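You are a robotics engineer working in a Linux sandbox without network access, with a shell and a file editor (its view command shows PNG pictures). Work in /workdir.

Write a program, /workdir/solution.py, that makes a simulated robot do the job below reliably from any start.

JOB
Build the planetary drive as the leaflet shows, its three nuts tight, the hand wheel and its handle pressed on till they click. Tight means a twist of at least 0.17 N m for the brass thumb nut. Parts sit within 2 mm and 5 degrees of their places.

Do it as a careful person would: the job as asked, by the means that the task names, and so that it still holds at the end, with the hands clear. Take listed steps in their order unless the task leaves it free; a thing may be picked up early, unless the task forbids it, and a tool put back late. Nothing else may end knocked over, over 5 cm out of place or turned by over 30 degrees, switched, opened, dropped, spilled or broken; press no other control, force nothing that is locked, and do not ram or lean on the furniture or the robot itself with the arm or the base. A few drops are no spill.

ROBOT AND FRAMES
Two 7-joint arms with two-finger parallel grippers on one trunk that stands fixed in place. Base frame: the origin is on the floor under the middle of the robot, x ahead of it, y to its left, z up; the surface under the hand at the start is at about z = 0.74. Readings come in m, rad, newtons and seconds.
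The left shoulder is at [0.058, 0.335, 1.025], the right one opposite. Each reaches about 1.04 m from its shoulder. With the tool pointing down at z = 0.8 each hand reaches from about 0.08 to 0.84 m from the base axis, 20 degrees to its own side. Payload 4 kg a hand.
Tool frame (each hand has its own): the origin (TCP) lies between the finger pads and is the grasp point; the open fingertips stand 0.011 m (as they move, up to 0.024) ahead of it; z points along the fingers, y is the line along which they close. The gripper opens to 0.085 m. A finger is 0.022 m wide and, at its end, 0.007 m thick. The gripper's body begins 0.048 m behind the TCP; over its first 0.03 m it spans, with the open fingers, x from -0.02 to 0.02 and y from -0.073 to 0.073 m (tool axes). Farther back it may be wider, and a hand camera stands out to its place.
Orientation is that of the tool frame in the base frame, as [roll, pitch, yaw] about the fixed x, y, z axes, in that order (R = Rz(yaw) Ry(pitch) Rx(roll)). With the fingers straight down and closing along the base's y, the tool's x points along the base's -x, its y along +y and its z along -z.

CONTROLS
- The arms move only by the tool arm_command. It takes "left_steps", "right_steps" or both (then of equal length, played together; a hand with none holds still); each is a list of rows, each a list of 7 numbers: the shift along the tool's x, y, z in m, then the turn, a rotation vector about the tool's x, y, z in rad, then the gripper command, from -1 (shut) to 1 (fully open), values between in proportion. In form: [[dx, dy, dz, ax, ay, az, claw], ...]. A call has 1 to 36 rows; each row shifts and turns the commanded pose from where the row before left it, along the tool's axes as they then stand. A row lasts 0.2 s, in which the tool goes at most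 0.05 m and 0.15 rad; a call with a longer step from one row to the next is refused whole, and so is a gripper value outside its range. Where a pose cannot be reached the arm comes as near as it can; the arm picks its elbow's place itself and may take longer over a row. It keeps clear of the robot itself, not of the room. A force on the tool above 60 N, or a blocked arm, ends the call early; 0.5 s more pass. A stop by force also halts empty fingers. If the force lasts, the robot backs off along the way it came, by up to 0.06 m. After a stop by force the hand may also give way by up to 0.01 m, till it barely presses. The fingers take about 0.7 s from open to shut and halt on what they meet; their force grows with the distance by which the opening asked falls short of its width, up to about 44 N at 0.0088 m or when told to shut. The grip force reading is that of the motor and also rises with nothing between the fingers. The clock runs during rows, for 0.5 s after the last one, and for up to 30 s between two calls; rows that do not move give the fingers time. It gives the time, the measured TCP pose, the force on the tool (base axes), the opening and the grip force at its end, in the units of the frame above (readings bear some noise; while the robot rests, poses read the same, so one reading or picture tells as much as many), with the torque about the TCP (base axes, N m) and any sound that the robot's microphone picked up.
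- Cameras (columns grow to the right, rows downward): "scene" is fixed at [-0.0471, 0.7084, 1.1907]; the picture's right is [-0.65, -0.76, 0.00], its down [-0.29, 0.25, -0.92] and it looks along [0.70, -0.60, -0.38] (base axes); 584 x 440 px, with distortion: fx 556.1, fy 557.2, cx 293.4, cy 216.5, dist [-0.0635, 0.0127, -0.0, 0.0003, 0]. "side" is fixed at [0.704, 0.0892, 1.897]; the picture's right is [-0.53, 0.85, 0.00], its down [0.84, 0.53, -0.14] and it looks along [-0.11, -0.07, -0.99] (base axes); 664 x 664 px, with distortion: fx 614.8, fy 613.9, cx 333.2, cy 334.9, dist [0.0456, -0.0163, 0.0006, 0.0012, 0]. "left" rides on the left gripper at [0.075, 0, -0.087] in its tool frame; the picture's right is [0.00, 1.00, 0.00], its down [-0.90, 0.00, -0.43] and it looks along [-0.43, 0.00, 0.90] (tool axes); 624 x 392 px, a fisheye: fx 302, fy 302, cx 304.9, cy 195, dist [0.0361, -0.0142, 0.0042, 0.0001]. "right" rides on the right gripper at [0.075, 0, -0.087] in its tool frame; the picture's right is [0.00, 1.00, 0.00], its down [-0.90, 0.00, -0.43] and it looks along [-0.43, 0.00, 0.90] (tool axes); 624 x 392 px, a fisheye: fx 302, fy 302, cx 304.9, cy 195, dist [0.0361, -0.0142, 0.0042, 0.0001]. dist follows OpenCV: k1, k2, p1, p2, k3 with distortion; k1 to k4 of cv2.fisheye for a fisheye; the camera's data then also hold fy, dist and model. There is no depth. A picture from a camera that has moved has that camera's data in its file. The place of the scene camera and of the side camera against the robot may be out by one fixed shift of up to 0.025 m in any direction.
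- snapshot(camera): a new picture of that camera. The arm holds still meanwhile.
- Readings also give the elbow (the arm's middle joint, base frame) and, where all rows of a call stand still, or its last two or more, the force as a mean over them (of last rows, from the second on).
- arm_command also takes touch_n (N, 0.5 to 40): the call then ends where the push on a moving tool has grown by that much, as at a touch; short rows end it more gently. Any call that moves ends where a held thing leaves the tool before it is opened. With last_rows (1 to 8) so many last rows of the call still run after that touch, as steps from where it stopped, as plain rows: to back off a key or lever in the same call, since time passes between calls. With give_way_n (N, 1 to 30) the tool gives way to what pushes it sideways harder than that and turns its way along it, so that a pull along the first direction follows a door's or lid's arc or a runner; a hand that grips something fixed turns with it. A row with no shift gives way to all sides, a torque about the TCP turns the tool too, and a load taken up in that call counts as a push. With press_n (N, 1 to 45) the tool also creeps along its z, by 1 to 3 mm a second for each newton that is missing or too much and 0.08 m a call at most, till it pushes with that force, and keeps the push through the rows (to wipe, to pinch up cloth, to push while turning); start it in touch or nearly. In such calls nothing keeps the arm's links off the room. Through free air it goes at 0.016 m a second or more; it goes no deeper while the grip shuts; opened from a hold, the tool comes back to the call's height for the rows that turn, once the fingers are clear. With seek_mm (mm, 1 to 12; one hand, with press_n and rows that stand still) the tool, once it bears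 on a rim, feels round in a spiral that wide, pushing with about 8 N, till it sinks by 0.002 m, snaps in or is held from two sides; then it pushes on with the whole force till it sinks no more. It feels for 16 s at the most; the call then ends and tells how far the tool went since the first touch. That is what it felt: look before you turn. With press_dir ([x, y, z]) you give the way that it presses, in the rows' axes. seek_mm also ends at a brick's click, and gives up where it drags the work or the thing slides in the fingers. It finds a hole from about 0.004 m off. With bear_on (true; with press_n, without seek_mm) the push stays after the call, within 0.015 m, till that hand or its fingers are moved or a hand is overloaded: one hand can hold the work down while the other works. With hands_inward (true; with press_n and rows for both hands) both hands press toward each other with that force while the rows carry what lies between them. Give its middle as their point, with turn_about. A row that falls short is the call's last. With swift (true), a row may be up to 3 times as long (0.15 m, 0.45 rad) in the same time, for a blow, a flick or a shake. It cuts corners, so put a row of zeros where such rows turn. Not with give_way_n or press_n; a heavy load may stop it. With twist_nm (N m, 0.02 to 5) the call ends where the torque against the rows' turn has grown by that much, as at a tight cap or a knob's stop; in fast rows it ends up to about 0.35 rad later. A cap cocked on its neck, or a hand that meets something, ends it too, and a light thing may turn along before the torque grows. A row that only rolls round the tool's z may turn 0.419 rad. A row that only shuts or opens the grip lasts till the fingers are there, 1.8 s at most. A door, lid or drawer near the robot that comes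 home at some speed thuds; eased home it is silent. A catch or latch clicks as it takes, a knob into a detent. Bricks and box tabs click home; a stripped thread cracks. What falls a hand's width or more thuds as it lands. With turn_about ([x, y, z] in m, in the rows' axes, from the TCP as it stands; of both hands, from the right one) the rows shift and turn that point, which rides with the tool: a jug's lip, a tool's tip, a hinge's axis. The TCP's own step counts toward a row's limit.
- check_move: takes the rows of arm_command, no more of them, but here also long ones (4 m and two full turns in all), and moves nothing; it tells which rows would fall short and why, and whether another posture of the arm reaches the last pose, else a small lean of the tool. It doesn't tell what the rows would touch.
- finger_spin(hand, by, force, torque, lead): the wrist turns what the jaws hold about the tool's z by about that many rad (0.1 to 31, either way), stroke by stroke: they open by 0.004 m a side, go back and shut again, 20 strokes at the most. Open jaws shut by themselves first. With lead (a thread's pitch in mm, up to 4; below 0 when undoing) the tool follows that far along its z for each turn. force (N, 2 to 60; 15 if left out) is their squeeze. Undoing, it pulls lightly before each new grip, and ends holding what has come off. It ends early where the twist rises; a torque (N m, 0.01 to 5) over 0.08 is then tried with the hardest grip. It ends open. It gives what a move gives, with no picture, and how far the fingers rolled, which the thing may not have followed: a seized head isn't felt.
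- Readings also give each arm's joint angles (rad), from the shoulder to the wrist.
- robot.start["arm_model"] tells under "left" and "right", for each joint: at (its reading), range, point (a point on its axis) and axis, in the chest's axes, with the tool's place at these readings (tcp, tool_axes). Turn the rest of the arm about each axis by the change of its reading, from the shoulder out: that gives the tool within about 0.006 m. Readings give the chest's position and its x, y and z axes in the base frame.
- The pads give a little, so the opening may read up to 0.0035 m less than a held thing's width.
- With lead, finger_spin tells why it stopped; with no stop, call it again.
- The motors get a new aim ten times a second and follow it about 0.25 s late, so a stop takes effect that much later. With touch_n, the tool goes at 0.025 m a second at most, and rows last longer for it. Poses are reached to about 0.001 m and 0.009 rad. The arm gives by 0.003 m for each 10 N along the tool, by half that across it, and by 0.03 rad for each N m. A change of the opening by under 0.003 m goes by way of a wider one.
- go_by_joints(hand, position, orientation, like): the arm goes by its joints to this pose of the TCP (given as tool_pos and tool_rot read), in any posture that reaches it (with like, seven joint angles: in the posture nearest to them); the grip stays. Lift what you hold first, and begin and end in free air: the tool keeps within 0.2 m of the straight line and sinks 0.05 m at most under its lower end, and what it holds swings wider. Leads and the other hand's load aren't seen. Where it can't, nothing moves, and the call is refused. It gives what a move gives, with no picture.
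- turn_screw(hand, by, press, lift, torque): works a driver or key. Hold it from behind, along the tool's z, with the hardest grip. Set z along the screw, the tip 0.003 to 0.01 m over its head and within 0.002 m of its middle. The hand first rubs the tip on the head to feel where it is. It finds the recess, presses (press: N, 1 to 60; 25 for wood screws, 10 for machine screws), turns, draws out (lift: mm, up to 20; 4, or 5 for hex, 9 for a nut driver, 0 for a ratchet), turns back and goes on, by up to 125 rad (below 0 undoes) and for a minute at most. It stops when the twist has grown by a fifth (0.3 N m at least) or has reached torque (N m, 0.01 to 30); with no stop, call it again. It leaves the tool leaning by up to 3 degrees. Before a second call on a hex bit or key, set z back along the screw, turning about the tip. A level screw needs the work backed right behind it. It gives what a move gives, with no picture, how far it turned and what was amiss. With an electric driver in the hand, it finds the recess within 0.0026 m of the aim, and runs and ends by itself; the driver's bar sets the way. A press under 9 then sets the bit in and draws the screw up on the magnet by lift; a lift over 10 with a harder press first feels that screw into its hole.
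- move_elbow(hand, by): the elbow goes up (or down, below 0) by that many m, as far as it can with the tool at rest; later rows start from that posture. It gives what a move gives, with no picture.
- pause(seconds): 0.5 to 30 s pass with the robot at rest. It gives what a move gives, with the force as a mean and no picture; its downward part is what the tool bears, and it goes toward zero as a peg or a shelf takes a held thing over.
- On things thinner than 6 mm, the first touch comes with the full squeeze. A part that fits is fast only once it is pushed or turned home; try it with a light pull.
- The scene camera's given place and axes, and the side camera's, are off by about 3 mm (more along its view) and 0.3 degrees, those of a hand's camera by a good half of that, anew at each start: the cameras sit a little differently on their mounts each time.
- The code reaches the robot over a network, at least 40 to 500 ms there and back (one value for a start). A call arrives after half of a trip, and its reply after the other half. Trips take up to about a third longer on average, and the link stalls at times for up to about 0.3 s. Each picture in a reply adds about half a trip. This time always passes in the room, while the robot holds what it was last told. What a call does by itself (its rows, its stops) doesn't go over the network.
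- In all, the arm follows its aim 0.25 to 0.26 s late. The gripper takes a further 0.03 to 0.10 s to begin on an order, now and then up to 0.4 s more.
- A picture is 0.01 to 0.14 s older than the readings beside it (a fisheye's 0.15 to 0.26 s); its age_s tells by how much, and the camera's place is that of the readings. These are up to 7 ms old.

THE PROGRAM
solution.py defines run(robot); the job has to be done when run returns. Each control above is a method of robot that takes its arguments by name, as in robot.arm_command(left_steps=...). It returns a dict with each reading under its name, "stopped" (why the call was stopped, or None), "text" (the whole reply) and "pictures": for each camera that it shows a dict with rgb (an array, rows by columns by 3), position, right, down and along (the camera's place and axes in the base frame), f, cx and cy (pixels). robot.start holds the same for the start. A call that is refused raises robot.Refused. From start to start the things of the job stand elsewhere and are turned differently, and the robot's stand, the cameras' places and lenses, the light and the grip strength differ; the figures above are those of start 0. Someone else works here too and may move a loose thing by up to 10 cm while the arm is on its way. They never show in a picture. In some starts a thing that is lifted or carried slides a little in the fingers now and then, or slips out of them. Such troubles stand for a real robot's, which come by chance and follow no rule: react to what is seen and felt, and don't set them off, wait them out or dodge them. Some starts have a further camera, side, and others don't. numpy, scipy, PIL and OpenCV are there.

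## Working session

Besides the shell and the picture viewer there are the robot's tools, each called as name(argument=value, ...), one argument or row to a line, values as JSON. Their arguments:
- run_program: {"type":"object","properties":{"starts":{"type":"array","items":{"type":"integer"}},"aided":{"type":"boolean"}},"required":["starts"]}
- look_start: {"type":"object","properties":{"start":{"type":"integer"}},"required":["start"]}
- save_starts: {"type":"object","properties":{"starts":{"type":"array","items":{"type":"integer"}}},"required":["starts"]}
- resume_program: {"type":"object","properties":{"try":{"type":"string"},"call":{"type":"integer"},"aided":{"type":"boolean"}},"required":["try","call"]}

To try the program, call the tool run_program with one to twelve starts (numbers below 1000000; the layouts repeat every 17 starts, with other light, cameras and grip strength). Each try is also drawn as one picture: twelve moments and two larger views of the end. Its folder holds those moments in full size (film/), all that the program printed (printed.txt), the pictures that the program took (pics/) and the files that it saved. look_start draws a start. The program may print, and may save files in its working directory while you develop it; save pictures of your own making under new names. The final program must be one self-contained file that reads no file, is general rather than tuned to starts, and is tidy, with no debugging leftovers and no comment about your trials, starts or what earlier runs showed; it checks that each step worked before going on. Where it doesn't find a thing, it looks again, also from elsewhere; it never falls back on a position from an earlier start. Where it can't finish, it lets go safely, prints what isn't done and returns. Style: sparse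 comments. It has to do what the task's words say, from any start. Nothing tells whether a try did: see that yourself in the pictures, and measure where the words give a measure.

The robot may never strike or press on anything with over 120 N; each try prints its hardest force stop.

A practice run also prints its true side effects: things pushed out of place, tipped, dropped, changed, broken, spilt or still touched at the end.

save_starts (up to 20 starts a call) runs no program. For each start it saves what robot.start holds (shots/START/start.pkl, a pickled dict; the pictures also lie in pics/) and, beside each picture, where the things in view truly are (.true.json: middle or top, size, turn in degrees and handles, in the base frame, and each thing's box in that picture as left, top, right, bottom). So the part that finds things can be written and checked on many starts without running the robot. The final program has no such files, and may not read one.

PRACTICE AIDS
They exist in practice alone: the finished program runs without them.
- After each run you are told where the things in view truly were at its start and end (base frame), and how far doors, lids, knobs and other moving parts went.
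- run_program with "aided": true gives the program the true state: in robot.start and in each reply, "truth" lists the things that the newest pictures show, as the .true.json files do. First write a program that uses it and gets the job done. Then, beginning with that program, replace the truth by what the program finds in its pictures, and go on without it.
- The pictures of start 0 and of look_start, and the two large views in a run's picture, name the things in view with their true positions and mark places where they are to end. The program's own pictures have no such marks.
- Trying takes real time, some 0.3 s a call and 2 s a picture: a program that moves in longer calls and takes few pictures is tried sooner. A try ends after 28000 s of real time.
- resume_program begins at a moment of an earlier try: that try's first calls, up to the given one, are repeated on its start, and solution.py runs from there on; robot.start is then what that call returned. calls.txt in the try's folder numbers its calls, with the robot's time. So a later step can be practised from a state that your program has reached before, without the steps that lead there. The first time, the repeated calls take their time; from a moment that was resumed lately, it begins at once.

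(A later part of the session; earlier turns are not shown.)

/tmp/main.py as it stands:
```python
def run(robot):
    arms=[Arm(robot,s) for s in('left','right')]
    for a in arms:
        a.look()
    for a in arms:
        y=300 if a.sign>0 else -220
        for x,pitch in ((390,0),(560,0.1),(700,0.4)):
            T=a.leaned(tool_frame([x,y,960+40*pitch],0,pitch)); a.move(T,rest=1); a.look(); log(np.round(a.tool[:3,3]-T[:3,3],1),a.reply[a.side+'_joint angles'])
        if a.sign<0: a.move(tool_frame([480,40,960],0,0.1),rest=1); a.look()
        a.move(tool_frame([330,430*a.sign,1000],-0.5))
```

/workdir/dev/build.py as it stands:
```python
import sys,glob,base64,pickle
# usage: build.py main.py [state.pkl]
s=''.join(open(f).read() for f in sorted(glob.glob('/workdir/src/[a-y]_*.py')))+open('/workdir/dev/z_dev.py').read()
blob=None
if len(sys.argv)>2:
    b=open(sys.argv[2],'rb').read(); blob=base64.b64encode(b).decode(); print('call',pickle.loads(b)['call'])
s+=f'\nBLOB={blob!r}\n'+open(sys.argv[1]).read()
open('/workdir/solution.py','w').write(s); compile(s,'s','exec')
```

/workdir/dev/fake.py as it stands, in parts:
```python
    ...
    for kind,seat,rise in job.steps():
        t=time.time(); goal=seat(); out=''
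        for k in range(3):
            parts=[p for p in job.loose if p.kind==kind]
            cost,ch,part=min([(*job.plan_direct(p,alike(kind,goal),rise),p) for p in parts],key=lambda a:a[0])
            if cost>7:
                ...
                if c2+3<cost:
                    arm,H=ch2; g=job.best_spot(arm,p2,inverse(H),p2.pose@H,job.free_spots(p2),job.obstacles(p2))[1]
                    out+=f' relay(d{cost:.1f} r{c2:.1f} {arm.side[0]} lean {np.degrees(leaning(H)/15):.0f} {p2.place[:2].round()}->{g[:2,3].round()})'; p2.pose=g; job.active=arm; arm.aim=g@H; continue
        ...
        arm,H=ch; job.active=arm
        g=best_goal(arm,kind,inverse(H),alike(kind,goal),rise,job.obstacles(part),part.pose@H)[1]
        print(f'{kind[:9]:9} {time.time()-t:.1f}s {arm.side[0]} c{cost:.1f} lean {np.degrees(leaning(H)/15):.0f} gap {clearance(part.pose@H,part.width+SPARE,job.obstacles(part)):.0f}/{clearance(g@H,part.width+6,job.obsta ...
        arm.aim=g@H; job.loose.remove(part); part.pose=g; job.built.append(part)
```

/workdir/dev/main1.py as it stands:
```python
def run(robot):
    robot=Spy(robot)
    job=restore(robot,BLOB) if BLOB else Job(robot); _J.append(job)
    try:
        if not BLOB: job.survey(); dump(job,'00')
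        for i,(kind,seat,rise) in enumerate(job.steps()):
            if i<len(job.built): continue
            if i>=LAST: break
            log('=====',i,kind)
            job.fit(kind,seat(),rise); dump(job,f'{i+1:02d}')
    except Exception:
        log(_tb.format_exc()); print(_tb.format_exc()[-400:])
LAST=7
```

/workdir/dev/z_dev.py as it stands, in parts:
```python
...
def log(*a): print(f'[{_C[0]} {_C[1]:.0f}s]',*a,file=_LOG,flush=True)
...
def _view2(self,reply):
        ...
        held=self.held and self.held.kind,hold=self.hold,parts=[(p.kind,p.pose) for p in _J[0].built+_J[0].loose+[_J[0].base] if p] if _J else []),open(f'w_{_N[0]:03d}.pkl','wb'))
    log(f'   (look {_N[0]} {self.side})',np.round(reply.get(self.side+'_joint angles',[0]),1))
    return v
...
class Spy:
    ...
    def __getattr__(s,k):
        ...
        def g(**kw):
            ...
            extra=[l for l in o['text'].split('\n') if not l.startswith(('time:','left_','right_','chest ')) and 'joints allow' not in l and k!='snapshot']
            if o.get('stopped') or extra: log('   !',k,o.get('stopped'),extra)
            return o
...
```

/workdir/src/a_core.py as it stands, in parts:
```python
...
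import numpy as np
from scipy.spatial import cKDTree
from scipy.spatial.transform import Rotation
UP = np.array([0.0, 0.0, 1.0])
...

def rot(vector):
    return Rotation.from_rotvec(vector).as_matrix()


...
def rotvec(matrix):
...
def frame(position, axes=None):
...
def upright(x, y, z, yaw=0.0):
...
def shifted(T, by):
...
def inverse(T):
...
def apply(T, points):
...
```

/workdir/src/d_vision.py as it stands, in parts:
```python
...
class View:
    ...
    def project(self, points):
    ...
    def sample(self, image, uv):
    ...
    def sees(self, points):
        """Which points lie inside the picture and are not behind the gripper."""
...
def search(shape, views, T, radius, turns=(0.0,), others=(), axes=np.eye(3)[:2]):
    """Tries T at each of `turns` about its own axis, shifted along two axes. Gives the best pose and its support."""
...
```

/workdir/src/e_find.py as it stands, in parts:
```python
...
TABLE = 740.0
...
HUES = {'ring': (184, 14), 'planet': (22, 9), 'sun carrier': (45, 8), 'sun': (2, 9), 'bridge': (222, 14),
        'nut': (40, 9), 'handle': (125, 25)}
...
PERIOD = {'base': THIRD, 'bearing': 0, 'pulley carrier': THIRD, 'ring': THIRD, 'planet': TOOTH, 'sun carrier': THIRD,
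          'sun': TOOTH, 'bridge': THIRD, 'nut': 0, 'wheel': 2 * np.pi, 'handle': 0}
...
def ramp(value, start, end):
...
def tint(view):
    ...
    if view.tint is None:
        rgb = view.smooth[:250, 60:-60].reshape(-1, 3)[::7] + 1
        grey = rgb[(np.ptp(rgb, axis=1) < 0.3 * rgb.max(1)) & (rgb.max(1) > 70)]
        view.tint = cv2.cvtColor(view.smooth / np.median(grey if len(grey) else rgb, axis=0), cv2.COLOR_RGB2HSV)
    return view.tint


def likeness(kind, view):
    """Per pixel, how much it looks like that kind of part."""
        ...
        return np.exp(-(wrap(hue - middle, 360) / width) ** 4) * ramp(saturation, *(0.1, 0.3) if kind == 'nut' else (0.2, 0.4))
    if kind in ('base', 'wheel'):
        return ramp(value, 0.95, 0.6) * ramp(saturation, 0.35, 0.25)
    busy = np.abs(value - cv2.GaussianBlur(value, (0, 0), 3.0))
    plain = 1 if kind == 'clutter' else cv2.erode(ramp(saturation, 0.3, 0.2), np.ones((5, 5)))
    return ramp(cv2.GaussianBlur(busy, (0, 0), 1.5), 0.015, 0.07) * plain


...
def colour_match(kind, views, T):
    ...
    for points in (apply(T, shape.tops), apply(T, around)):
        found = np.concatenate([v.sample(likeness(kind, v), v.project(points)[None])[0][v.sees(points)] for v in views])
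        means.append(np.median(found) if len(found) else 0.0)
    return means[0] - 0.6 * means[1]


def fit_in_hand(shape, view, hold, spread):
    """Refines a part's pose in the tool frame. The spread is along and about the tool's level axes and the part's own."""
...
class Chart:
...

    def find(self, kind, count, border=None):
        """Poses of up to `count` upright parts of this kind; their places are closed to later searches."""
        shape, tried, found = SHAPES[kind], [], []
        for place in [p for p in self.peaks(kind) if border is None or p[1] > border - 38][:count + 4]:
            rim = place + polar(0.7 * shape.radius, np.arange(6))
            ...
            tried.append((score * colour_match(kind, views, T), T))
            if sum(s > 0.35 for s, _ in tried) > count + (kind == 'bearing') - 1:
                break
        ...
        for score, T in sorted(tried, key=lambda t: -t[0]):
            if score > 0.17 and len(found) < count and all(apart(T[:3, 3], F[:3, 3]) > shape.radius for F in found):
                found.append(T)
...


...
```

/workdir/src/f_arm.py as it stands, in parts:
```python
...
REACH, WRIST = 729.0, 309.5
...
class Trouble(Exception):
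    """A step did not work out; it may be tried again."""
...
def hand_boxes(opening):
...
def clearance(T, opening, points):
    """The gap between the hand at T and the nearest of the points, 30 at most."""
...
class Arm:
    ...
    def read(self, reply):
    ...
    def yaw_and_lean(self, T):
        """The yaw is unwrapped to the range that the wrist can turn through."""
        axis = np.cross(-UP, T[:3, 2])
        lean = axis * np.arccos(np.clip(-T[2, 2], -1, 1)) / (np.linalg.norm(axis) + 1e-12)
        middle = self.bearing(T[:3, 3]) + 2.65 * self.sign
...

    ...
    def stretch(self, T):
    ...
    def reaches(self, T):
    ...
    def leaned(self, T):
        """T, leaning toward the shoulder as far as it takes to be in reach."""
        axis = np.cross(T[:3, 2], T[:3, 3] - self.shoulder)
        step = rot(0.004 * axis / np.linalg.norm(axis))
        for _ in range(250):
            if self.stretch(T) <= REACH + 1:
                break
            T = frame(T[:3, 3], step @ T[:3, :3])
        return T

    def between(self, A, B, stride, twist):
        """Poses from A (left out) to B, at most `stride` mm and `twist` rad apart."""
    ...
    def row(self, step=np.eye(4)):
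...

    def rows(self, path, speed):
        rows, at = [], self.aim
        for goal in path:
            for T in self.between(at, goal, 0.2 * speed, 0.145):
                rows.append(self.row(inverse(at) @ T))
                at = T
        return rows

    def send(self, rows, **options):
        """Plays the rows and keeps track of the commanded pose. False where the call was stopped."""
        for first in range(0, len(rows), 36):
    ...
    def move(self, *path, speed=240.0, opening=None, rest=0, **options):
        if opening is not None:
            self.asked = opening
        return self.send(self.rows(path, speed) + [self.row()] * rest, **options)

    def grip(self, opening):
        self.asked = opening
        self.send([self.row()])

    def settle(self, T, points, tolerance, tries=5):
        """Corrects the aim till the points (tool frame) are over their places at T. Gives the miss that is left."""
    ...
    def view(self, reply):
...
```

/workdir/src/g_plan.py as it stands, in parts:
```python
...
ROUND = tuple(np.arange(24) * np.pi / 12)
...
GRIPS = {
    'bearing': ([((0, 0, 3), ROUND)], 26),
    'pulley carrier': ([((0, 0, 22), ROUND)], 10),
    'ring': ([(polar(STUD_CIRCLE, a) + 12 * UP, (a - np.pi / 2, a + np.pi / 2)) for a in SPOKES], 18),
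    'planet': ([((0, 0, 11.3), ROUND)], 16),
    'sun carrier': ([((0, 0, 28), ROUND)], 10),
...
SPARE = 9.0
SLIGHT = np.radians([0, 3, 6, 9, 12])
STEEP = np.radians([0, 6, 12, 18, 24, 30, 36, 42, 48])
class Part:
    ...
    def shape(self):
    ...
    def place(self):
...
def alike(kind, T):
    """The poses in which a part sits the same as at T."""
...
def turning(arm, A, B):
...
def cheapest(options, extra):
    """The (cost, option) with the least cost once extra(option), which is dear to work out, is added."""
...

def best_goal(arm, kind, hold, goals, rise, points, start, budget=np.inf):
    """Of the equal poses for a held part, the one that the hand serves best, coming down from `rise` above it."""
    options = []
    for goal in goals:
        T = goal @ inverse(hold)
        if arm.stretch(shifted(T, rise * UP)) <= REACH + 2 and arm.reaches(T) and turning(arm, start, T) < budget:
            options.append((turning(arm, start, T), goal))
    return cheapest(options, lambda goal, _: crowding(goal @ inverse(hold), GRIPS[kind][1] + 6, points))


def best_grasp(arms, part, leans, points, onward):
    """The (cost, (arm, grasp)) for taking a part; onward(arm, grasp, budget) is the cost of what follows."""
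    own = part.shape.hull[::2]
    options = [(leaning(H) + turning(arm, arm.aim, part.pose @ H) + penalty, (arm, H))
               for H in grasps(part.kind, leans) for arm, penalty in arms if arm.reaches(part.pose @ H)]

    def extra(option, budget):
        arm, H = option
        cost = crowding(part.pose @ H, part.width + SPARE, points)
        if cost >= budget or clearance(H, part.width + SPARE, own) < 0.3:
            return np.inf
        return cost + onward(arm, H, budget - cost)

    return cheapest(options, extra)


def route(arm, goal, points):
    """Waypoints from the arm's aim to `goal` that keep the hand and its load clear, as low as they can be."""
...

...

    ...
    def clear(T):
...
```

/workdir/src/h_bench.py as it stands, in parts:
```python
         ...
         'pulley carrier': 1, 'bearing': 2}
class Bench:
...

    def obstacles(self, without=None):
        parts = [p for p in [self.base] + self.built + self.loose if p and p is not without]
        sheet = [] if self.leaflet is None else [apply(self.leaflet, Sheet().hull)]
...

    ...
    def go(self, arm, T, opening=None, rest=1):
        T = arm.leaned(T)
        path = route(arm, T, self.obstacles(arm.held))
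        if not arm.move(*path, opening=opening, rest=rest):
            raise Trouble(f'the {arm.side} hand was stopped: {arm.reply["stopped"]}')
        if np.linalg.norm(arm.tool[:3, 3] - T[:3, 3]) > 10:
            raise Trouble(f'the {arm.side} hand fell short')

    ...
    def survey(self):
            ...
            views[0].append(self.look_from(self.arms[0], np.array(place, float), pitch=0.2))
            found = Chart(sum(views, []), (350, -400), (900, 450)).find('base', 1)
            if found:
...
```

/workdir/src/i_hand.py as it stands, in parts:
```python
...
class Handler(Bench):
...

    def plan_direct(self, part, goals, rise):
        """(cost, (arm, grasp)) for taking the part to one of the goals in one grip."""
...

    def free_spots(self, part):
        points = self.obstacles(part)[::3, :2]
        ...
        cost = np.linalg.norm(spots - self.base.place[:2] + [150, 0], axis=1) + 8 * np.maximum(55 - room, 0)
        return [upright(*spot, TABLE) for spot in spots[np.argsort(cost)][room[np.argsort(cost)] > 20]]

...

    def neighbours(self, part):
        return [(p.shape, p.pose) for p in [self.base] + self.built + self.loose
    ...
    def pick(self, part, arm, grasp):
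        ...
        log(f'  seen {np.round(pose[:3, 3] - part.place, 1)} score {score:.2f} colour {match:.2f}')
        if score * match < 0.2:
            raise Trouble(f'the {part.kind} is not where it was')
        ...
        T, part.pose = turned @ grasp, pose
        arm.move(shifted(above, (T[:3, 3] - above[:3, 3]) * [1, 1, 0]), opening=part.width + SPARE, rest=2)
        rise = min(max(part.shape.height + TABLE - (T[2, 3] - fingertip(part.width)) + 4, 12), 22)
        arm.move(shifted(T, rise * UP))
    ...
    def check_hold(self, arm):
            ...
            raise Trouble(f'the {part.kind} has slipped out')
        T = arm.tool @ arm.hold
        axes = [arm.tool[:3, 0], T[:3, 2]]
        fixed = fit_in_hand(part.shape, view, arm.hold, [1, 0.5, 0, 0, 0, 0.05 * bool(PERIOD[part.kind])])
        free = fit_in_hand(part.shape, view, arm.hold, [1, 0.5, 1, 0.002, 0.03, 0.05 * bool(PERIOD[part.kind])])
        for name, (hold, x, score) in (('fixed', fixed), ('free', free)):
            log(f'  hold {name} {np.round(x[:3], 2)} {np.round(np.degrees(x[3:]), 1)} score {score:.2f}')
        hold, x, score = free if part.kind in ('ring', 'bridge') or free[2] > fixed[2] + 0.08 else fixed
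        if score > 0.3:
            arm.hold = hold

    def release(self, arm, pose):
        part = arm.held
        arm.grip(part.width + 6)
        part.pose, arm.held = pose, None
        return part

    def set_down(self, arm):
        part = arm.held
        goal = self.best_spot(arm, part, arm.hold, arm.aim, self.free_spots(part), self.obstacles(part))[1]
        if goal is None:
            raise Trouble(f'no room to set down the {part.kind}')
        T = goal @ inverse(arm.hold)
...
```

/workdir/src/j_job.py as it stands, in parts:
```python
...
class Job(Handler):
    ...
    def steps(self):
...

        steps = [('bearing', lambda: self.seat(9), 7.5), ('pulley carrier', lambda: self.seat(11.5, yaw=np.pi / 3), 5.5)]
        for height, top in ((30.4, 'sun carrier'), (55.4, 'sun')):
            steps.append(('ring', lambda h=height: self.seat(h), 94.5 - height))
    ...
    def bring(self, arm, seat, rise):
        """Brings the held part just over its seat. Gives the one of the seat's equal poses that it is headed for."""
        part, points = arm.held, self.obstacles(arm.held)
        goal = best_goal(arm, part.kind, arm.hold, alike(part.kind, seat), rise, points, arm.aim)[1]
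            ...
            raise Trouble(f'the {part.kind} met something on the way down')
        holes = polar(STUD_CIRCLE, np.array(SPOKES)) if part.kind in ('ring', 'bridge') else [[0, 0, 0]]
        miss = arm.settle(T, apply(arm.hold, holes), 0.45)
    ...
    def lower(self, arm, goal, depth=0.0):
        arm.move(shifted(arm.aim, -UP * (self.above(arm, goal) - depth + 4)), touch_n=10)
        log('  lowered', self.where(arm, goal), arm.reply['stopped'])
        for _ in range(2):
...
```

```bash
cd /workdir
python - <<'E'
s=open('src/e_find.py').read()
s=s.replace("""    if kind in ('base', 'wheel'):
        return ramp(value, 0.95, 0.6) * ramp(saturation, 0.35, 0.25)
    busy = np.abs(value - cv2.GaussianBlur(value, (0, 0), 3.0))
    plain = 1 if kind == 'clutter' else cv2.erode(ramp(saturation, 0.3, 0.2), np.ones((5, 5)))
    return ramp(cv2.GaussianBlur(busy, (0, 0), 1.5), 0.015, 0.07) * plain
""","""    busy = ramp(cv2.GaussianBlur(np.abs(value - cv2.GaussianBlur(value, (0, 0), 3.0)), (0, 0), 1.5), 0.015, 0.07)
    if kind == 'clutter':
        return busy
    plain = cv2.erode(ramp(saturation, 0.35, 0.25), np.ones((5, 5)))
    dark = ramp(value, 0.95, 0.6)
    return plain * {'base': dark, 'wheel': np.maximum(dark, 0.7 * busy), 'grey': 1}.get(kind, busy)
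""")
s=s.replace("""        found = np.concatenate([v.sample(likeness(kind, v), v.project(points)[None])[0][v.sees(points)] for v in views])
        means.append(np.median(found) if len(found) else 0.0)
    return means[0] - 0.6 * means[1]
""","""        found = np.concatenate([v.sample(likeness(kind if kind in HUES else 'grey', v), v.project(points)[None])[0][v.sees(points)]
                                for v in views])
        means.append(np.median(found) if len(found) else 0.0)
    return means[0] - 0.6 * means[1] * (kind in HUES)
""")
s=s.replace("""        rgb = view.smooth[:250, 60:-60].reshape(-1, 3)[::7] + 1
        grey = rgb[(np.ptp(rgb, axis=1) < 0.3 * rgb.max(1)) & (rgb.max(1) > 70)]
        view.tint = cv2.cvtColor(view.smooth / np.median(grey if len(grey) else rgb, axis=0), cv2.COLOR_RGB2HSV)
""","""        rgb = view.smooth[:250, 60:-60].reshape(-1, 3)[::7] + 1
        grey = rgb[(np.ptp(rgb, axis=1) < 0.3 * rgb.max(1)) & (rgb.max(1) > 0.8 * np.median(rgb.max(1)))]
        white = np.percentile(grey if len(grey) else rgb, 60, axis=0).astype(np.float32)
        view.tint = cv2.cvtColor(view.smooth / white, cv2.COLOR_RGB2HSV)
""")
s=s.replace("def find(self, kind, count, border=None):","def find(self, kind, count, border=None, least=0.3):")
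s=s.replace("if sum(s > 0.35 for s, _ in tried) > count + (kind == 'bearing') - 1:","if sum(s > 0.5 for s, _ in tried) >= count:")
s=s.replace("if score > 0.17 and len(found)","if score > least and len(found)")
s=s.replace("[:count + 4]:","[:count + 6]:")
open('src/e_find.py','w').write(s)

s=open('src/g_plan.py').read()
a=s.index("def route(arm")
s=s[:a]+'''class Relief:
    """Heights of the points' surroundings, widened by a margin."""
    CELL, CORNER = 4.0, np.array([-200.0, -1000.0])

    def __init__(self, points, margin):
        self.heights = np.full((400, 500), TABLE, np.float32)
        np.maximum.at(self.heights, self.cells(points), points[:, 2])
        size = 2 * int(margin / self.CELL) + 1
        self.heights = cv2.dilate(self.heights, cv2.getStructuringElement(cv2.MORPH_ELLIPSE, (size, size)))

    def cells(self, points):
        return tuple(np.clip(np.rint((points[:, :2] - self.CORNER) / self.CELL).astype(int), 0, [399, 499]).T)

    def depth(self, points):
        """How far the points would have to rise to be above it."""
        return (self.heights[self.cells(points)] - points[:, 2]).max()


def hand_points(opening):
    points = []
    for low, high in hand_boxes(opening):
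        lines = [np.linspace(a, b, int((b - a) / 12) + 2) for a, b in zip(low, high)]
        grid = np.stack(np.meshgrid(*lines), -1).reshape(-1, 3)
        points.append(grid[((grid == low) | (grid == high)).any(1)])
    return np.vstack(points)


def route(arm, goal, points):
    """Poses from the arm's aim to over `goal` that keep the hand and its load clear. A load is carried low."""
    relief = Relief(points, 20)
    body = np.vstack([hand_points(w) for w in {round(arm.opening), round(arm.opening if arm.held else arm.asked)}])
    if arm.held:
        body = np.vstack([body, apply(arm.hold, arm.held.shape.hull[::3] * [1, 1, 0])])

    def lifted(T, z):
        return arm.leaned(frame([*T[:2, 3], z], T[:3, :3]))

    def profile(corners):
        poses = corners[:1] + [T for A, B in zip(corners, corners[1:]) for T in arm.between(A, B, 10, 0.045)]
        z = np.array([T[2, 3] for T in poses])
        if arm.held:
            z[1:-1] = z.min()
        slope = 15 * np.abs(np.subtract.outer(*[np.arange(len(z))] * 2))
        for _ in range(3):
            z = z + [max(relief.depth(apply(lifted(T, h), body)) + 15, 0) for T, h in zip(poses, z)]
            z = (z - slope).max(1)
        return len(z) + 0.5 * np.sum(z > TABLE + 190) + np.abs(np.diff(z)).sum() / 15, [lifted(T, h) for T, h in zip(poses, z)]

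    ways = [[arm.aim, goal]]
    x = min(arm.aim[0, 3], goal[0, 3], 740)
    if max(arm.aim[0, 3], goal[0, 3]) > 780:
        ways.append([arm.aim] + [shifted(T, [x - T[0, 3], 0, 0]) for T in ways[0] if T[0, 3] > x] + [goal])
    return min(map(profile, ways), key=lambda way: way[0])[1]


'''
s=s.replace("""def best_goal(arm, kind, hold, goals, rise, points, start, budget=np.inf):
    \"\"\"Of the equal poses for a held part, the one that the hand serves best, coming down from `rise` above it.\"\"\"
    options = []
    for goal in goals:
        T = goal @ inverse(hold)
        if arm.stretch(shifted(T, rise * UP)) <= REACH + 2 and arm.reaches(T) and turning(arm, start, T) < budget:
            options.append((turning(arm, start, T), goal))
    return cheapest(options, lambda goal, _: crowding(goal @ inverse(hold), GRIPS[kind][1] + 6, points))
""","""class Target:
    \"\"\"Equally good poses for a part, each to be reached from `rise` above.\"\"\"

    def __init__(self, kind, goals, rise, points):
        self.opening, self.goals, self.rise, self.known = GRIPS[kind][1] + 6, goals, rise, {}
        self.points = points[np.linalg.norm(points[:, :2] - goals[0][:2, 3], axis=1) < 300]

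    def crowding(self, T):
        key = tuple(np.rint(T[:3] * [50, 50, 50, 1]).ravel())
        if key not in self.known:
            self.known[key] = crowding(T, self.opening, self.points)
        return self.known[key]

    def best(self, arm, grasp, start):
        \"\"\"(cost, goal) for a hand that comes from `start` and has the part in this grasp.\"\"\"
        options = [(turning(arm, start, goal @ grasp), goal) for goal in self.goals
                   if arm.stretch(shifted(goal @ grasp, self.rise * UP)) <= REACH + 2 and arm.reaches(goal @ grasp)]
        return cheapest(options, lambda goal, _: self.crowding(goal @ grasp))
""")
s=s.replace("""        cost = crowding(part.pose @ H, part.width + SPARE, points)
        if cost >= budget or clearance(H, part.width + SPARE, own) < 0.3:
            return np.inf
        return cost + onward(arm, H, budget - cost)
""","""        cost = onward(arm, H)
        if cost >= budget or clearance(H, part.width + SPARE, own) < 0.3:
            return np.inf
        return cost + crowding(part.pose @ H, part.width + SPARE, points)
""")
s=s.replace("onward(arm, grasp, budget) is","onward(arm, grasp) is")
s=s.replace("    own = part.shape.hull[::2]\n","    own = part.shape.hull[::2]\n    points = points[np.linalg.norm(points[:, :2] - part.place[:2], axis=1) < 330]\n")
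s=s.replace("'bearing': ([((0, 0, 3), ROUND)], 26)","'bearing': ([((0, 0, 3.5), ROUND)], 26)")
open('src/g_plan.py','w').write(s)

s=open('src/a_core.py').read()
s=s.replace("""def rot(vector):
    return Rotation.from_rotvec(vector).as_matrix()
""","""def rot(vector):
    return cv2.Rodrigues(np.array(vector, float))[0]
""")
open('src/a_core.py','w').write(s)

s=open('src/f_arm.py').read()
s=s.replace("""        axis = np.cross(-UP, T[:3, 2])
""","""        axis = np.array([T[1, 2], -T[0, 2], 0.0])
""")
s=s.replace("""        axis = np.cross(T[:3, 2], T[:3, 3] - self.shoulder)
        step =""","""        if self.stretch(T) <= REACH + 1:
            return T
        axis = np.cross(T[:3, 2], T[:3, 3] - self.shoulder)
        step =""")
s=s.replace("""    def rows(self, path, speed):
        rows, at = [], self.aim
        for goal in path:
            for T in self.between(at, goal, 0.2 * speed, 0.145):
                rows.append(self.row(inverse(at) @ T))
                at = T
        return rows
""","""    def rows(self, path, speed):
        poses = [T for A, B in zip((self.aim, *path), path) for T in self.between(A, B, 0.05 * speed, 0.0365)]
        rows, at = [], self.aim
        for T, following in zip(poses, poses[1:] + [None]):
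            step = None if following is None else inverse(at) @ following
            if step is None or np.linalg.norm(step[:3, 3]) > 0.205 * speed or np.linalg.norm(rotvec(step[:3, :3])) > 0.148:
                rows.append(self.row(inverse(at) @ T))
                at = T
        return rows
""")
open('src/f_arm.py','w').write(s)

s=open('src/h_bench.py').read()
s=s.replace("""        path = route(arm, T, self.obstacles(arm.held))
        if not arm.move(*path, opening=opening, rest=rest):
            raise Trouble(f'the {arm.side} hand was stopped: {arm.reply["stopped"]}')
""","""        if opening is not None:
            arm.asked = opening
        path, speed = route(arm, T, self.obstacles(arm.held)), 150 if arm.held else 240
        rows = arm.rows(path, speed)
        if path[-1][2, 3] > T[2, 3] + 0.01:
            rows += [arm.row()] + arm.rows([T], speed, path[-1])
        if not arm.send(rows + [arm.row()] * rest):
            raise Trouble(f'the {arm.side} hand was stopped: {arm.reply["stopped"]}')
""")
s=s.replace(".find('base', 1)",".find('base', 1, least=0.22)")
open('src/h_bench.py','w').write(s)
s=open('src/f_arm.py').read()
s=s.replace("""    def rows(self, path, speed):
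        poses = [T for A, B in zip((self.aim, *path), path) for T in self.between(A, B, 0.05 * speed, 0.0365)]
        rows, at = [], self.aim
""","""    def rows(self, path, speed, start=None):
        rows, at = [], self.aim if start is None else start
        poses = [T for A, B in zip((at, *path), path) for T in self.between(A, B, 0.05 * speed, 0.0365)]
""")
open('src/f_arm.py','w').write(s)

s=open('src/i_hand.py').read()
a=s.index("    def plan_direct"); b=s.index("    def free_spots")
s=s[:a]+'''    def plan_direct(self, part, target):
        """(cost, (arm, grasp)) for taking the part to the target in one grip."""
        return best_grasp(self.arm_costs(), part, SLIGHT, self.obstacles(part),
                          lambda arm, H: target.best(arm, H, part.pose @ H)[0])

'''+s[b:]
a=s.index("        return [upright(*spot, TABLE)"); b=s.index("    def neighbours")
s=s[:a]+'''        spots = spots[np.argsort(cost)][room[np.argsort(cost)] > 20][:40:4]
        return [Target(part.kind, alike('nut', upright(*spot, TABLE))[::2], 20, self.obstacles(part)) for spot in spots]

    def plan_relay(self, part):
        """(cost, (arm, grasp)) for moving the part to a spot that is handier."""
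        spots = self.free_spots(part)
        return best_grasp(self.arm_costs(), part, STEEP, self.obstacles(part),
                          lambda arm, H: self.best_spot(arm, H, part.pose @ H, spots)[0])

    @staticmethod
    def best_spot(arm, grasp, start, spots):
        for rank, spot in enumerate(spots):
            cost, goal = spot.best(arm, grasp, start)
            if goal is not None:
                return cost + 0.3 * rank, goal
        return np.inf, None

    def fetch(self, kind, goal, rise):
        """Takes a part of this kind in a grip that serves for the goal. Gives the arm that holds it."""
        target = Target(kind, alike(kind, goal), rise, self.obstacles(*self.loose))
        for _ in range(4):
            parts = [p for p in self.loose if p.kind == kind]
            if not parts:
                raise Trouble(f'no {kind} in sight')
            plans = [(*self.plan_direct(p, target), p) for p in parts]
            cost, choice, part = min(plans, key=lambda plan: plan[0])
            log('direct', [float(round(p[0], 1)) for p in plans])
            if cost > 9:
                plans = [(*self.plan_relay(p), p) for p in parts]
                relay = min(plans, key=lambda plan: plan[0])
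                log('relay', [float(round(p[0], 1)) for p in plans])
                if relay[0] + 6 < cost:
                    self.pick(relay[2], *relay[1])
                    self.set_down(relay[1][0])
                    continue
            if choice is None:
                raise Trouble(f'no way to grip the {kind}')
            self.pick(part, *choice)
            return choice[0]
        raise Trouble(f'the {kind} stays out of reach')

'''+s[b:]
s=s.replace("self.best_spot(arm, part, arm.hold, arm.aim, self.free_spots(part), self.obstacles(part))[1]","self.best_spot(arm, inverse(arm.hold), arm.aim, self.free_spots(part))[1]")
s=s.replace("if score * match < 0.2:","if score * match < 0.3:")
s=s.replace("""        arm.move(shifted(above, (T[:3, 3] - above[:3, 3]) * [1, 1, 0]), opening=part.width + SPARE, rest=2)
""","""        arm.move(arm.leaned(shifted(T, (above[2, 3] - T[2, 3]) * UP)), opening=part.width + SPARE, rest=1)
""")
a=s.index("        T = arm.tool @ arm.hold\n        axes"); b=s.index("    def release")
s=s[:a]+'''        T = arm.tool @ arm.hold
        turns = np.arange(-5, 6) * min(0.05, 1.5 / part.shape.radius) * bool(PERIOD[part.kind])
        found, support = search(part.shape, [view], T, 4, np.unique(turns), axes=np.array([arm.tool[:3, 1], np.cross(arm.tool[:3, 1], T[:3, 2])]))
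        spin = 0.05 * bool(PERIOD[part.kind])
        fixed = fit_in_hand(part.shape, view, arm.hold, [1, 0.5, 0, 0, 0, spin])
        start = inverse(arm.tool) @ found
        moved = fit_in_hand(part.shape, view, start, [1, 0.5, 0, 0, 0, spin])
        free = fit_in_hand(part.shape, view, max(fixed, moved, key=lambda f: f[2])[0], [1, 0.5, 1, 0.002, 0.03, spin])
        for name, (hold, x, score) in (('fixed', fixed), ('moved', moved), ('free', free)):
            d = inverse(arm.hold) @ hold
            log(f'  hold {name} {np.round(hold[:3, 3] - arm.hold[:3, 3], 2)} {np.round(np.degrees(rotvec(hold[:3, :3] @ arm.hold[:3, :3].T)), 1)} score {score:.2f}')
        fixed = moved if moved[2] > fixed[2] + 0.03 else fixed
        hold, x, score = free if part.kind in ('ring', 'bridge') or free[2] > fixed[2] + 0.08 else fixed
        if score > 0.3:
            arm.hold = hold

'''+s[b:]
open('src/i_hand.py','w').write(s)
s=open('src/h_bench.py').read()
s=s.replace("""    def obstacles(self, without=None):
        parts = [p for p in [self.base] + self.built + self.loose if p and p is not without]""","""    def obstacles(self, *without):
        parts = [p for p in [self.base] + self.built + self.loose if p and p not in without]""")
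open('src/h_bench.py','w').write(s)

s=open('src/j_job.py').read()
a=s.index("        part, points = arm.held"); b=s.index("        holes = polar")
s=s[:a]+'''        part = arm.held
        goal = Target(part.kind, alike(part.kind, seat), rise, self.obstacles(part)).best(arm, inverse(arm.hold), arm.aim)[1]
        if goal is None:
            raise Trouble(f'the {part.kind} cannot be brought to its place in this grip')
        self.travel(arm, shifted(goal, UP * (rise + 10)) @ inverse(arm.hold))
        self.check_hold(arm)
        T = shifted(goal, (rise + 3) * UP) @ inverse(arm.hold)
        if not arm.move(T, speed=100):
            raise Trouble(f'the {part.kind} met something on the way down')
'''+s[b:]
s=s.replace("self.seat(11.5, yaw","self.seat(10.5, yaw").replace("((30.4, 'sun carrier'), (55.4, 'sun'))","((30.2, 'sun carrier'), (55.2, 'sun'))")
s=s.replace("log('  lowered', self.where(arm, goal), arm.reply['stopped'])","log('  lowered', self.where(arm, goal))")
open('src/j_job.py','w').write(s)
s=open('dev/z_dev.py').read()
s=s.replace("""if o.get('stopped') or extra: log('   !',k,o.get('stopped'),extra)""","""if extra: log('   !',k,[e.replace('the force on the tool changed by as much as was asked; the commanded pose now lies on the row\\'s line, as far along as the tool got','touch') for e in extra])""")
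s=s.replace("np.round(reply.get(self.side+'_joint angles',[0]),1)","np.round(self.reply.get(self.side+'_joint angles',[0]),1)")
open('dev/z_dev.py','w').write(s)
s=open('dev/fake.py').read()
s=s.replace("job.plan_direct(p,alike(kind,goal),rise)","job.plan_direct(p,tg)").replace("t=time.time(); goal=seat(); out=''","t=time.time(); goal=seat(); out=''; tg=Target(kind,alike(kind,goal),rise,job.obstacles(*job.loose))")
s=s.replace("job.best_spot(arm,p2,inverse(H),p2.pose@H,job.free_spots(p2),job.obstacles(p2))","job.best_spot(arm,H,p2.pose@H,job.free_spots(p2))").replace("best_goal(arm,kind,inverse(H),alike(kind,goal),rise,job.obstacles(part),part.pose@H)","tg.best(arm,H,part.pose@H)").replace("cost>7","cost>9").replace("c2+3","c2+6")
s=s.replace("        arm.aim=g@H; job.loose","        t=time.time(); arm.aim=shifted(part.pose@H,25*UP); arm.held=part; arm.hold=inverse(H); arm.opening=part.width; pa=route(arm,shifted(g@H,(rise+10)*UP),job.obstacles(part)); arm.held=None\n        if len(sys.argv)==2: print('     route',round(time.time()-t,1),len(arm.rows(pa,150)),[int((T@arm.hold)[2,3]-740) for T in pa[::2]])\n        arm.aim=g@H; job.loose")
open('dev/fake.py','w').write(s)
E
python dev/fake.py 17
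```

```text
start 17 [668.  38. 740.] 19 2042 -409.7826401419163
bearing   0.2s r c2.6 lean 0 gap 30/5 
     route 0.0 8 [25, 25, 25, 30, 60, 90, 108, 108, 105, 75]
pulley ca 0.0s l c1.8 lean 0 gap 30/14 
     route 0.0 17 [25, 25, 25, 25, 25, 25, 25, 25, 39, 39, 39, 39, 25, 25, 48, 78, 108, 108, 108, 108, 108, 108, 78]
ring      0.0s l c2.5 lean 0 gap 30/4 
     route 0.0 9 [25, 25, 25, 33, 63, 93, 108, 108, 108, 108, 108, 108]
planet    0.9s l c4.9 lean 9 gap 30/4 
     route 0.0 12 [25, 24, 24, 26, 41, 41, 64, 94, 108, 108, 108, 108, 93, 63, 66]
planet    1.1s l c5.1 lean 6 gap 30/4 
     route 0.0 6 [25, 24, 32, 33, 40, 55, 65, 65]
planet    0.7s l c5.6 lean 9 gap 25/4 
     route 0.0 8 [25, 25, 55, 69, 94, 109, 93, 63, 93, 84, 66]
sun carri 0.0s r c1.7 lean 0 gap 30/11 
     route 0.0 11 [25, 25, 25, 38, 38, 38, 38, 49, 79, 109, 109, 109, 79]
ring      0.0s r c0.9 lean 0 gap 30/9 
     route 0.0 11 [25, 25, 33, 63, 93, 108, 108, 108, 108, 108, 86, 93, 108, 108, 108]
planet    0.2s r c4.4 lean 9 gap 30/5 
     route 0.0 15 [25, 24, 24, 24, 24, 24, 24, 24, 24, 24, 41, 41, 65, 95, 109, 109, 109, 108, 86, 86, 86]
planet    0.3s r c5.0 lean 9 gap 30/4 
     route 0.0 16 [25, 24, 24, 24, 24, 24, 24, 24, 24, 24, 24, 24, 41, 41, 41, 64, 94, 108, 108, 108, 108, 86]
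planet    0.0s l c6.6 lean 12 gap 17/6 
     route 0.0 7 [37, 64, 94, 108, 109, 109, 109, 109, 108, 93]
sun       0.0s r c1.7 lean 0 gap 30/11 
     route 0.0 12 [25, 25, 25, 25, 25, 25, 26, 41, 41, 64, 94, 108, 108, 108, 94, 88]
bridge    0.0s l c2.0 lean 0 gap 30/13 
     route 0.0 15 [25, 25, 25, 25, 25, 25, 25, 25, 25, 25, 25, 33, 63, 93, 108, 108, 108, 119, 119, 119]
bearing FAIL  relay(dinf r1.5 r lean 0 [ 716. -407.]->[508.  40.]) relay(dinf r0.0 r lean 0 [508.  40.]->[508.  40.]) relay(dinf r0.0 r lean 0 [508.  40.]->[508.  40.]) [507.55835067  40.         740.        ]
nut       0.1s l c3.2 lean 6 gap 30/10 
     route 0.0 12 [25, 24, 24, 24, 24, 24, 24, 48, 78, 108, 108, 111, 119, 119, 119, 108, 108]
nut       0.0s r c5.1 lean 12 gap 30/7 
     route 0.0 15 [25, 24, 24, 24, 24, 24, 24, 24, 24, 24, 38, 43, 73, 80, 101, 108, 119, 119, 119, 119, 108]
nut       0.1s r c0.6 lean 0 gap 30/9  relay(dinf r8.0 r lean 30 [ 933. -318.]->[508.  40.])
     route 0.0 7 [25, 25, 25, 39, 57, 82, 102, 108, 108]
wheel     0.0s r c1.1 lean 3 gap 17/7 
     route 0.0 8 [102, 117, 117, 117, 117, 119, 119, 119, 119]
handle    0.0s r c0.2 lean 0 gap 25/9 
     route 0.0 7 [25, 35, 50, 68, 86, 105, 126, 138, 138, 138]
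```

```bash
cd /workdir && python - <<'E'
s=open('src/g_plan.py').read()
s=s.replace("""        slope = 15 * np.abs(np.subtract.outer(*[np.arange(len(z))] * 2))
""","""        slope = 12 * np.abs(np.subtract.outer(*[np.arange(len(z))] * 2))
""")
s=s.replace("""            z = (z - slope).max(1)
""","""            z = (grey_closing(z, 11, mode='nearest') - slope).max(1)
""")
open('src/g_plan.py','w').write(s)
s=open('src/a_core.py').read()
s=s.replace("from scipy.spatial import cKDTree","from scipy.ndimage import grey_closing\nfrom scipy.spatial import cKDTree")
open('src/a_core.py','w').write(s)
s=open('src/j_job.py').read()
s=s.rstrip()+'''

    def recover(self, kind):
        arm = self.active
        if arm.held and arm.opening < arm.held.width - 5:
            self.loose.remove(arm.held)
            arm.held = None
        if arm.held:
            self.lift(arm, 30)
            self.set_down(arm)
            return
        if arm.opening < 80 and arm.asked == 0:
            arm.grip(arm.opening + 8)
        centre = np.array([*arm.tool[:2, 3], TABLE])
        views = [self.look_from(arm, centre + [0, 0, 170], wound) for wound in (0.1, 1.8, 3.5)]
        self.take_stock(views, centre, 130)
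        if sum(p.kind == kind for p in self.loose + self.built) < STOCK[kind]:
            self.take_stock(views + self.sweep(self.arms[0]) + self.sweep(self.arms[1]))

    def attempt(self, kind, seat, rise):
        for _ in range(3):
            try:
                return self.fit(kind, seat(), rise)
            except Trouble as trouble:
                log('TROUBLE', trouble)
                self.recover(kind)
        raise Trouble(f'the {kind} could not be fitted')


'''
open('src/j_job.py','w').write(s)
s=open('dev/main1.py').read()
s=s.replace("job.fit(kind,seat(),rise)","job.attempt(kind,seat,rise)").replace("LAST=7","LAST=13")
open('dev/main1.py','w').write(s)
E
python dev/build.py dev/main1.py
```

```text
(no output)
```

run_program(
  starts=[17],
)

```text
start 17: the program ran to its end; ended at 440 s after 306 calls; force stops 0; side effects: none; picture: runs/010_start17/film.png
truly, at the start (base frame, m): ball bearing middle [0.509, -0.032, 0.744], turned 148.0 degrees; ball bearing middle [0.714, -0.407, 0.744], turned -123.0 degrees; pulley carrier middle [0.525, 0.461, 0.758], turned 170.0 degrees; sun carrier middle [0.763, -0.18, 0.761], turned 162.0 degrees; ring gear middle [0.53, 0.214, 0.752], turned -14.0 degrees; planet gear middle [0.553, -0.172, 0.749], turned 59.0 degrees; planet gear middle [0.497, 0.077, 0.749], turned 150.0 degrees; planet gear middle [0.507, -0.287, 0.749], turned 26.0 degrees; ring gear middle [0.726, 0.253, 0.752], turned -69.0 degrees; planet gear middle [0.559, 0.098, 0.749], turned -92.0 degrees; planet gear middle [0.794, 0.051, 0.749], turned 85.0 degrees; planet gear middle [0.568, -0.364, 0.749], turned -60.0 degrees; sun gear middle [0.636, -0.25, 0.765], turned -54.0 degrees; bearing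 bridge middle [0.66, 0.44, 0.746], turned 94.0 degrees; brass thumb nut middle [0.93, -0.317, 0.747], turned 83.0 degrees; brass thumb nut middle [0.84, -0.241, 0.747], turned -47.0 degrees
truly, at the end (base frame, m): ball bearing middle [0.665, 0.04, 0.753], turned 149.0 degrees; ball bearing middle [0.714, -0.407, 0.744], turned -123.0 degrees; pulley carrier middle [0.669, 0.046, 0.769], turned 148.0 degrees; sun carrier middle [0.67, 0.045, 0.791], turned 138.0 degrees; ring gear middle [0.673, 0.039, 0.808], turned -90.0 degrees; planet gear middle [0.681, 0.065, 0.779], turned 50.0 degrees; planet gear middle [0.635, 0.041, 0.779], turned 171.0 degrees; planet gear middle [0.684, 0.062, 0.804], turned 66.0 degrees; ring gear middle [0.673, 0.04, 0.783], turned -90.0 degrees; planet gear middle [0.679, 0.013, 0.779], turned -129.0 degrees; planet gear middle [0.674, 0.011, 0.804], turned 67.0 degrees; planet gear middle [0.635, 0.046, 0.804], turned -114.0 degrees; sun gear middle [0.664, 0.04, 0.82], turned -42.0 degrees; bearing bridge middle [0.657, 0.026, 0.827], turned 150.0 degrees; brass thumb nut middle [0.93, -0.317, 0.747], turned 83.0 degrees; brass thumb nut middle [0.84, -0.241, 0.747], turned -47.0 degrees
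solution.py:524: RuntimeWarning: overflow encountered in multiply
  self.open &= cv2.distanceTransform(1 - taken, cv2.DIST_L2, 3) * self.CELL > margin
```

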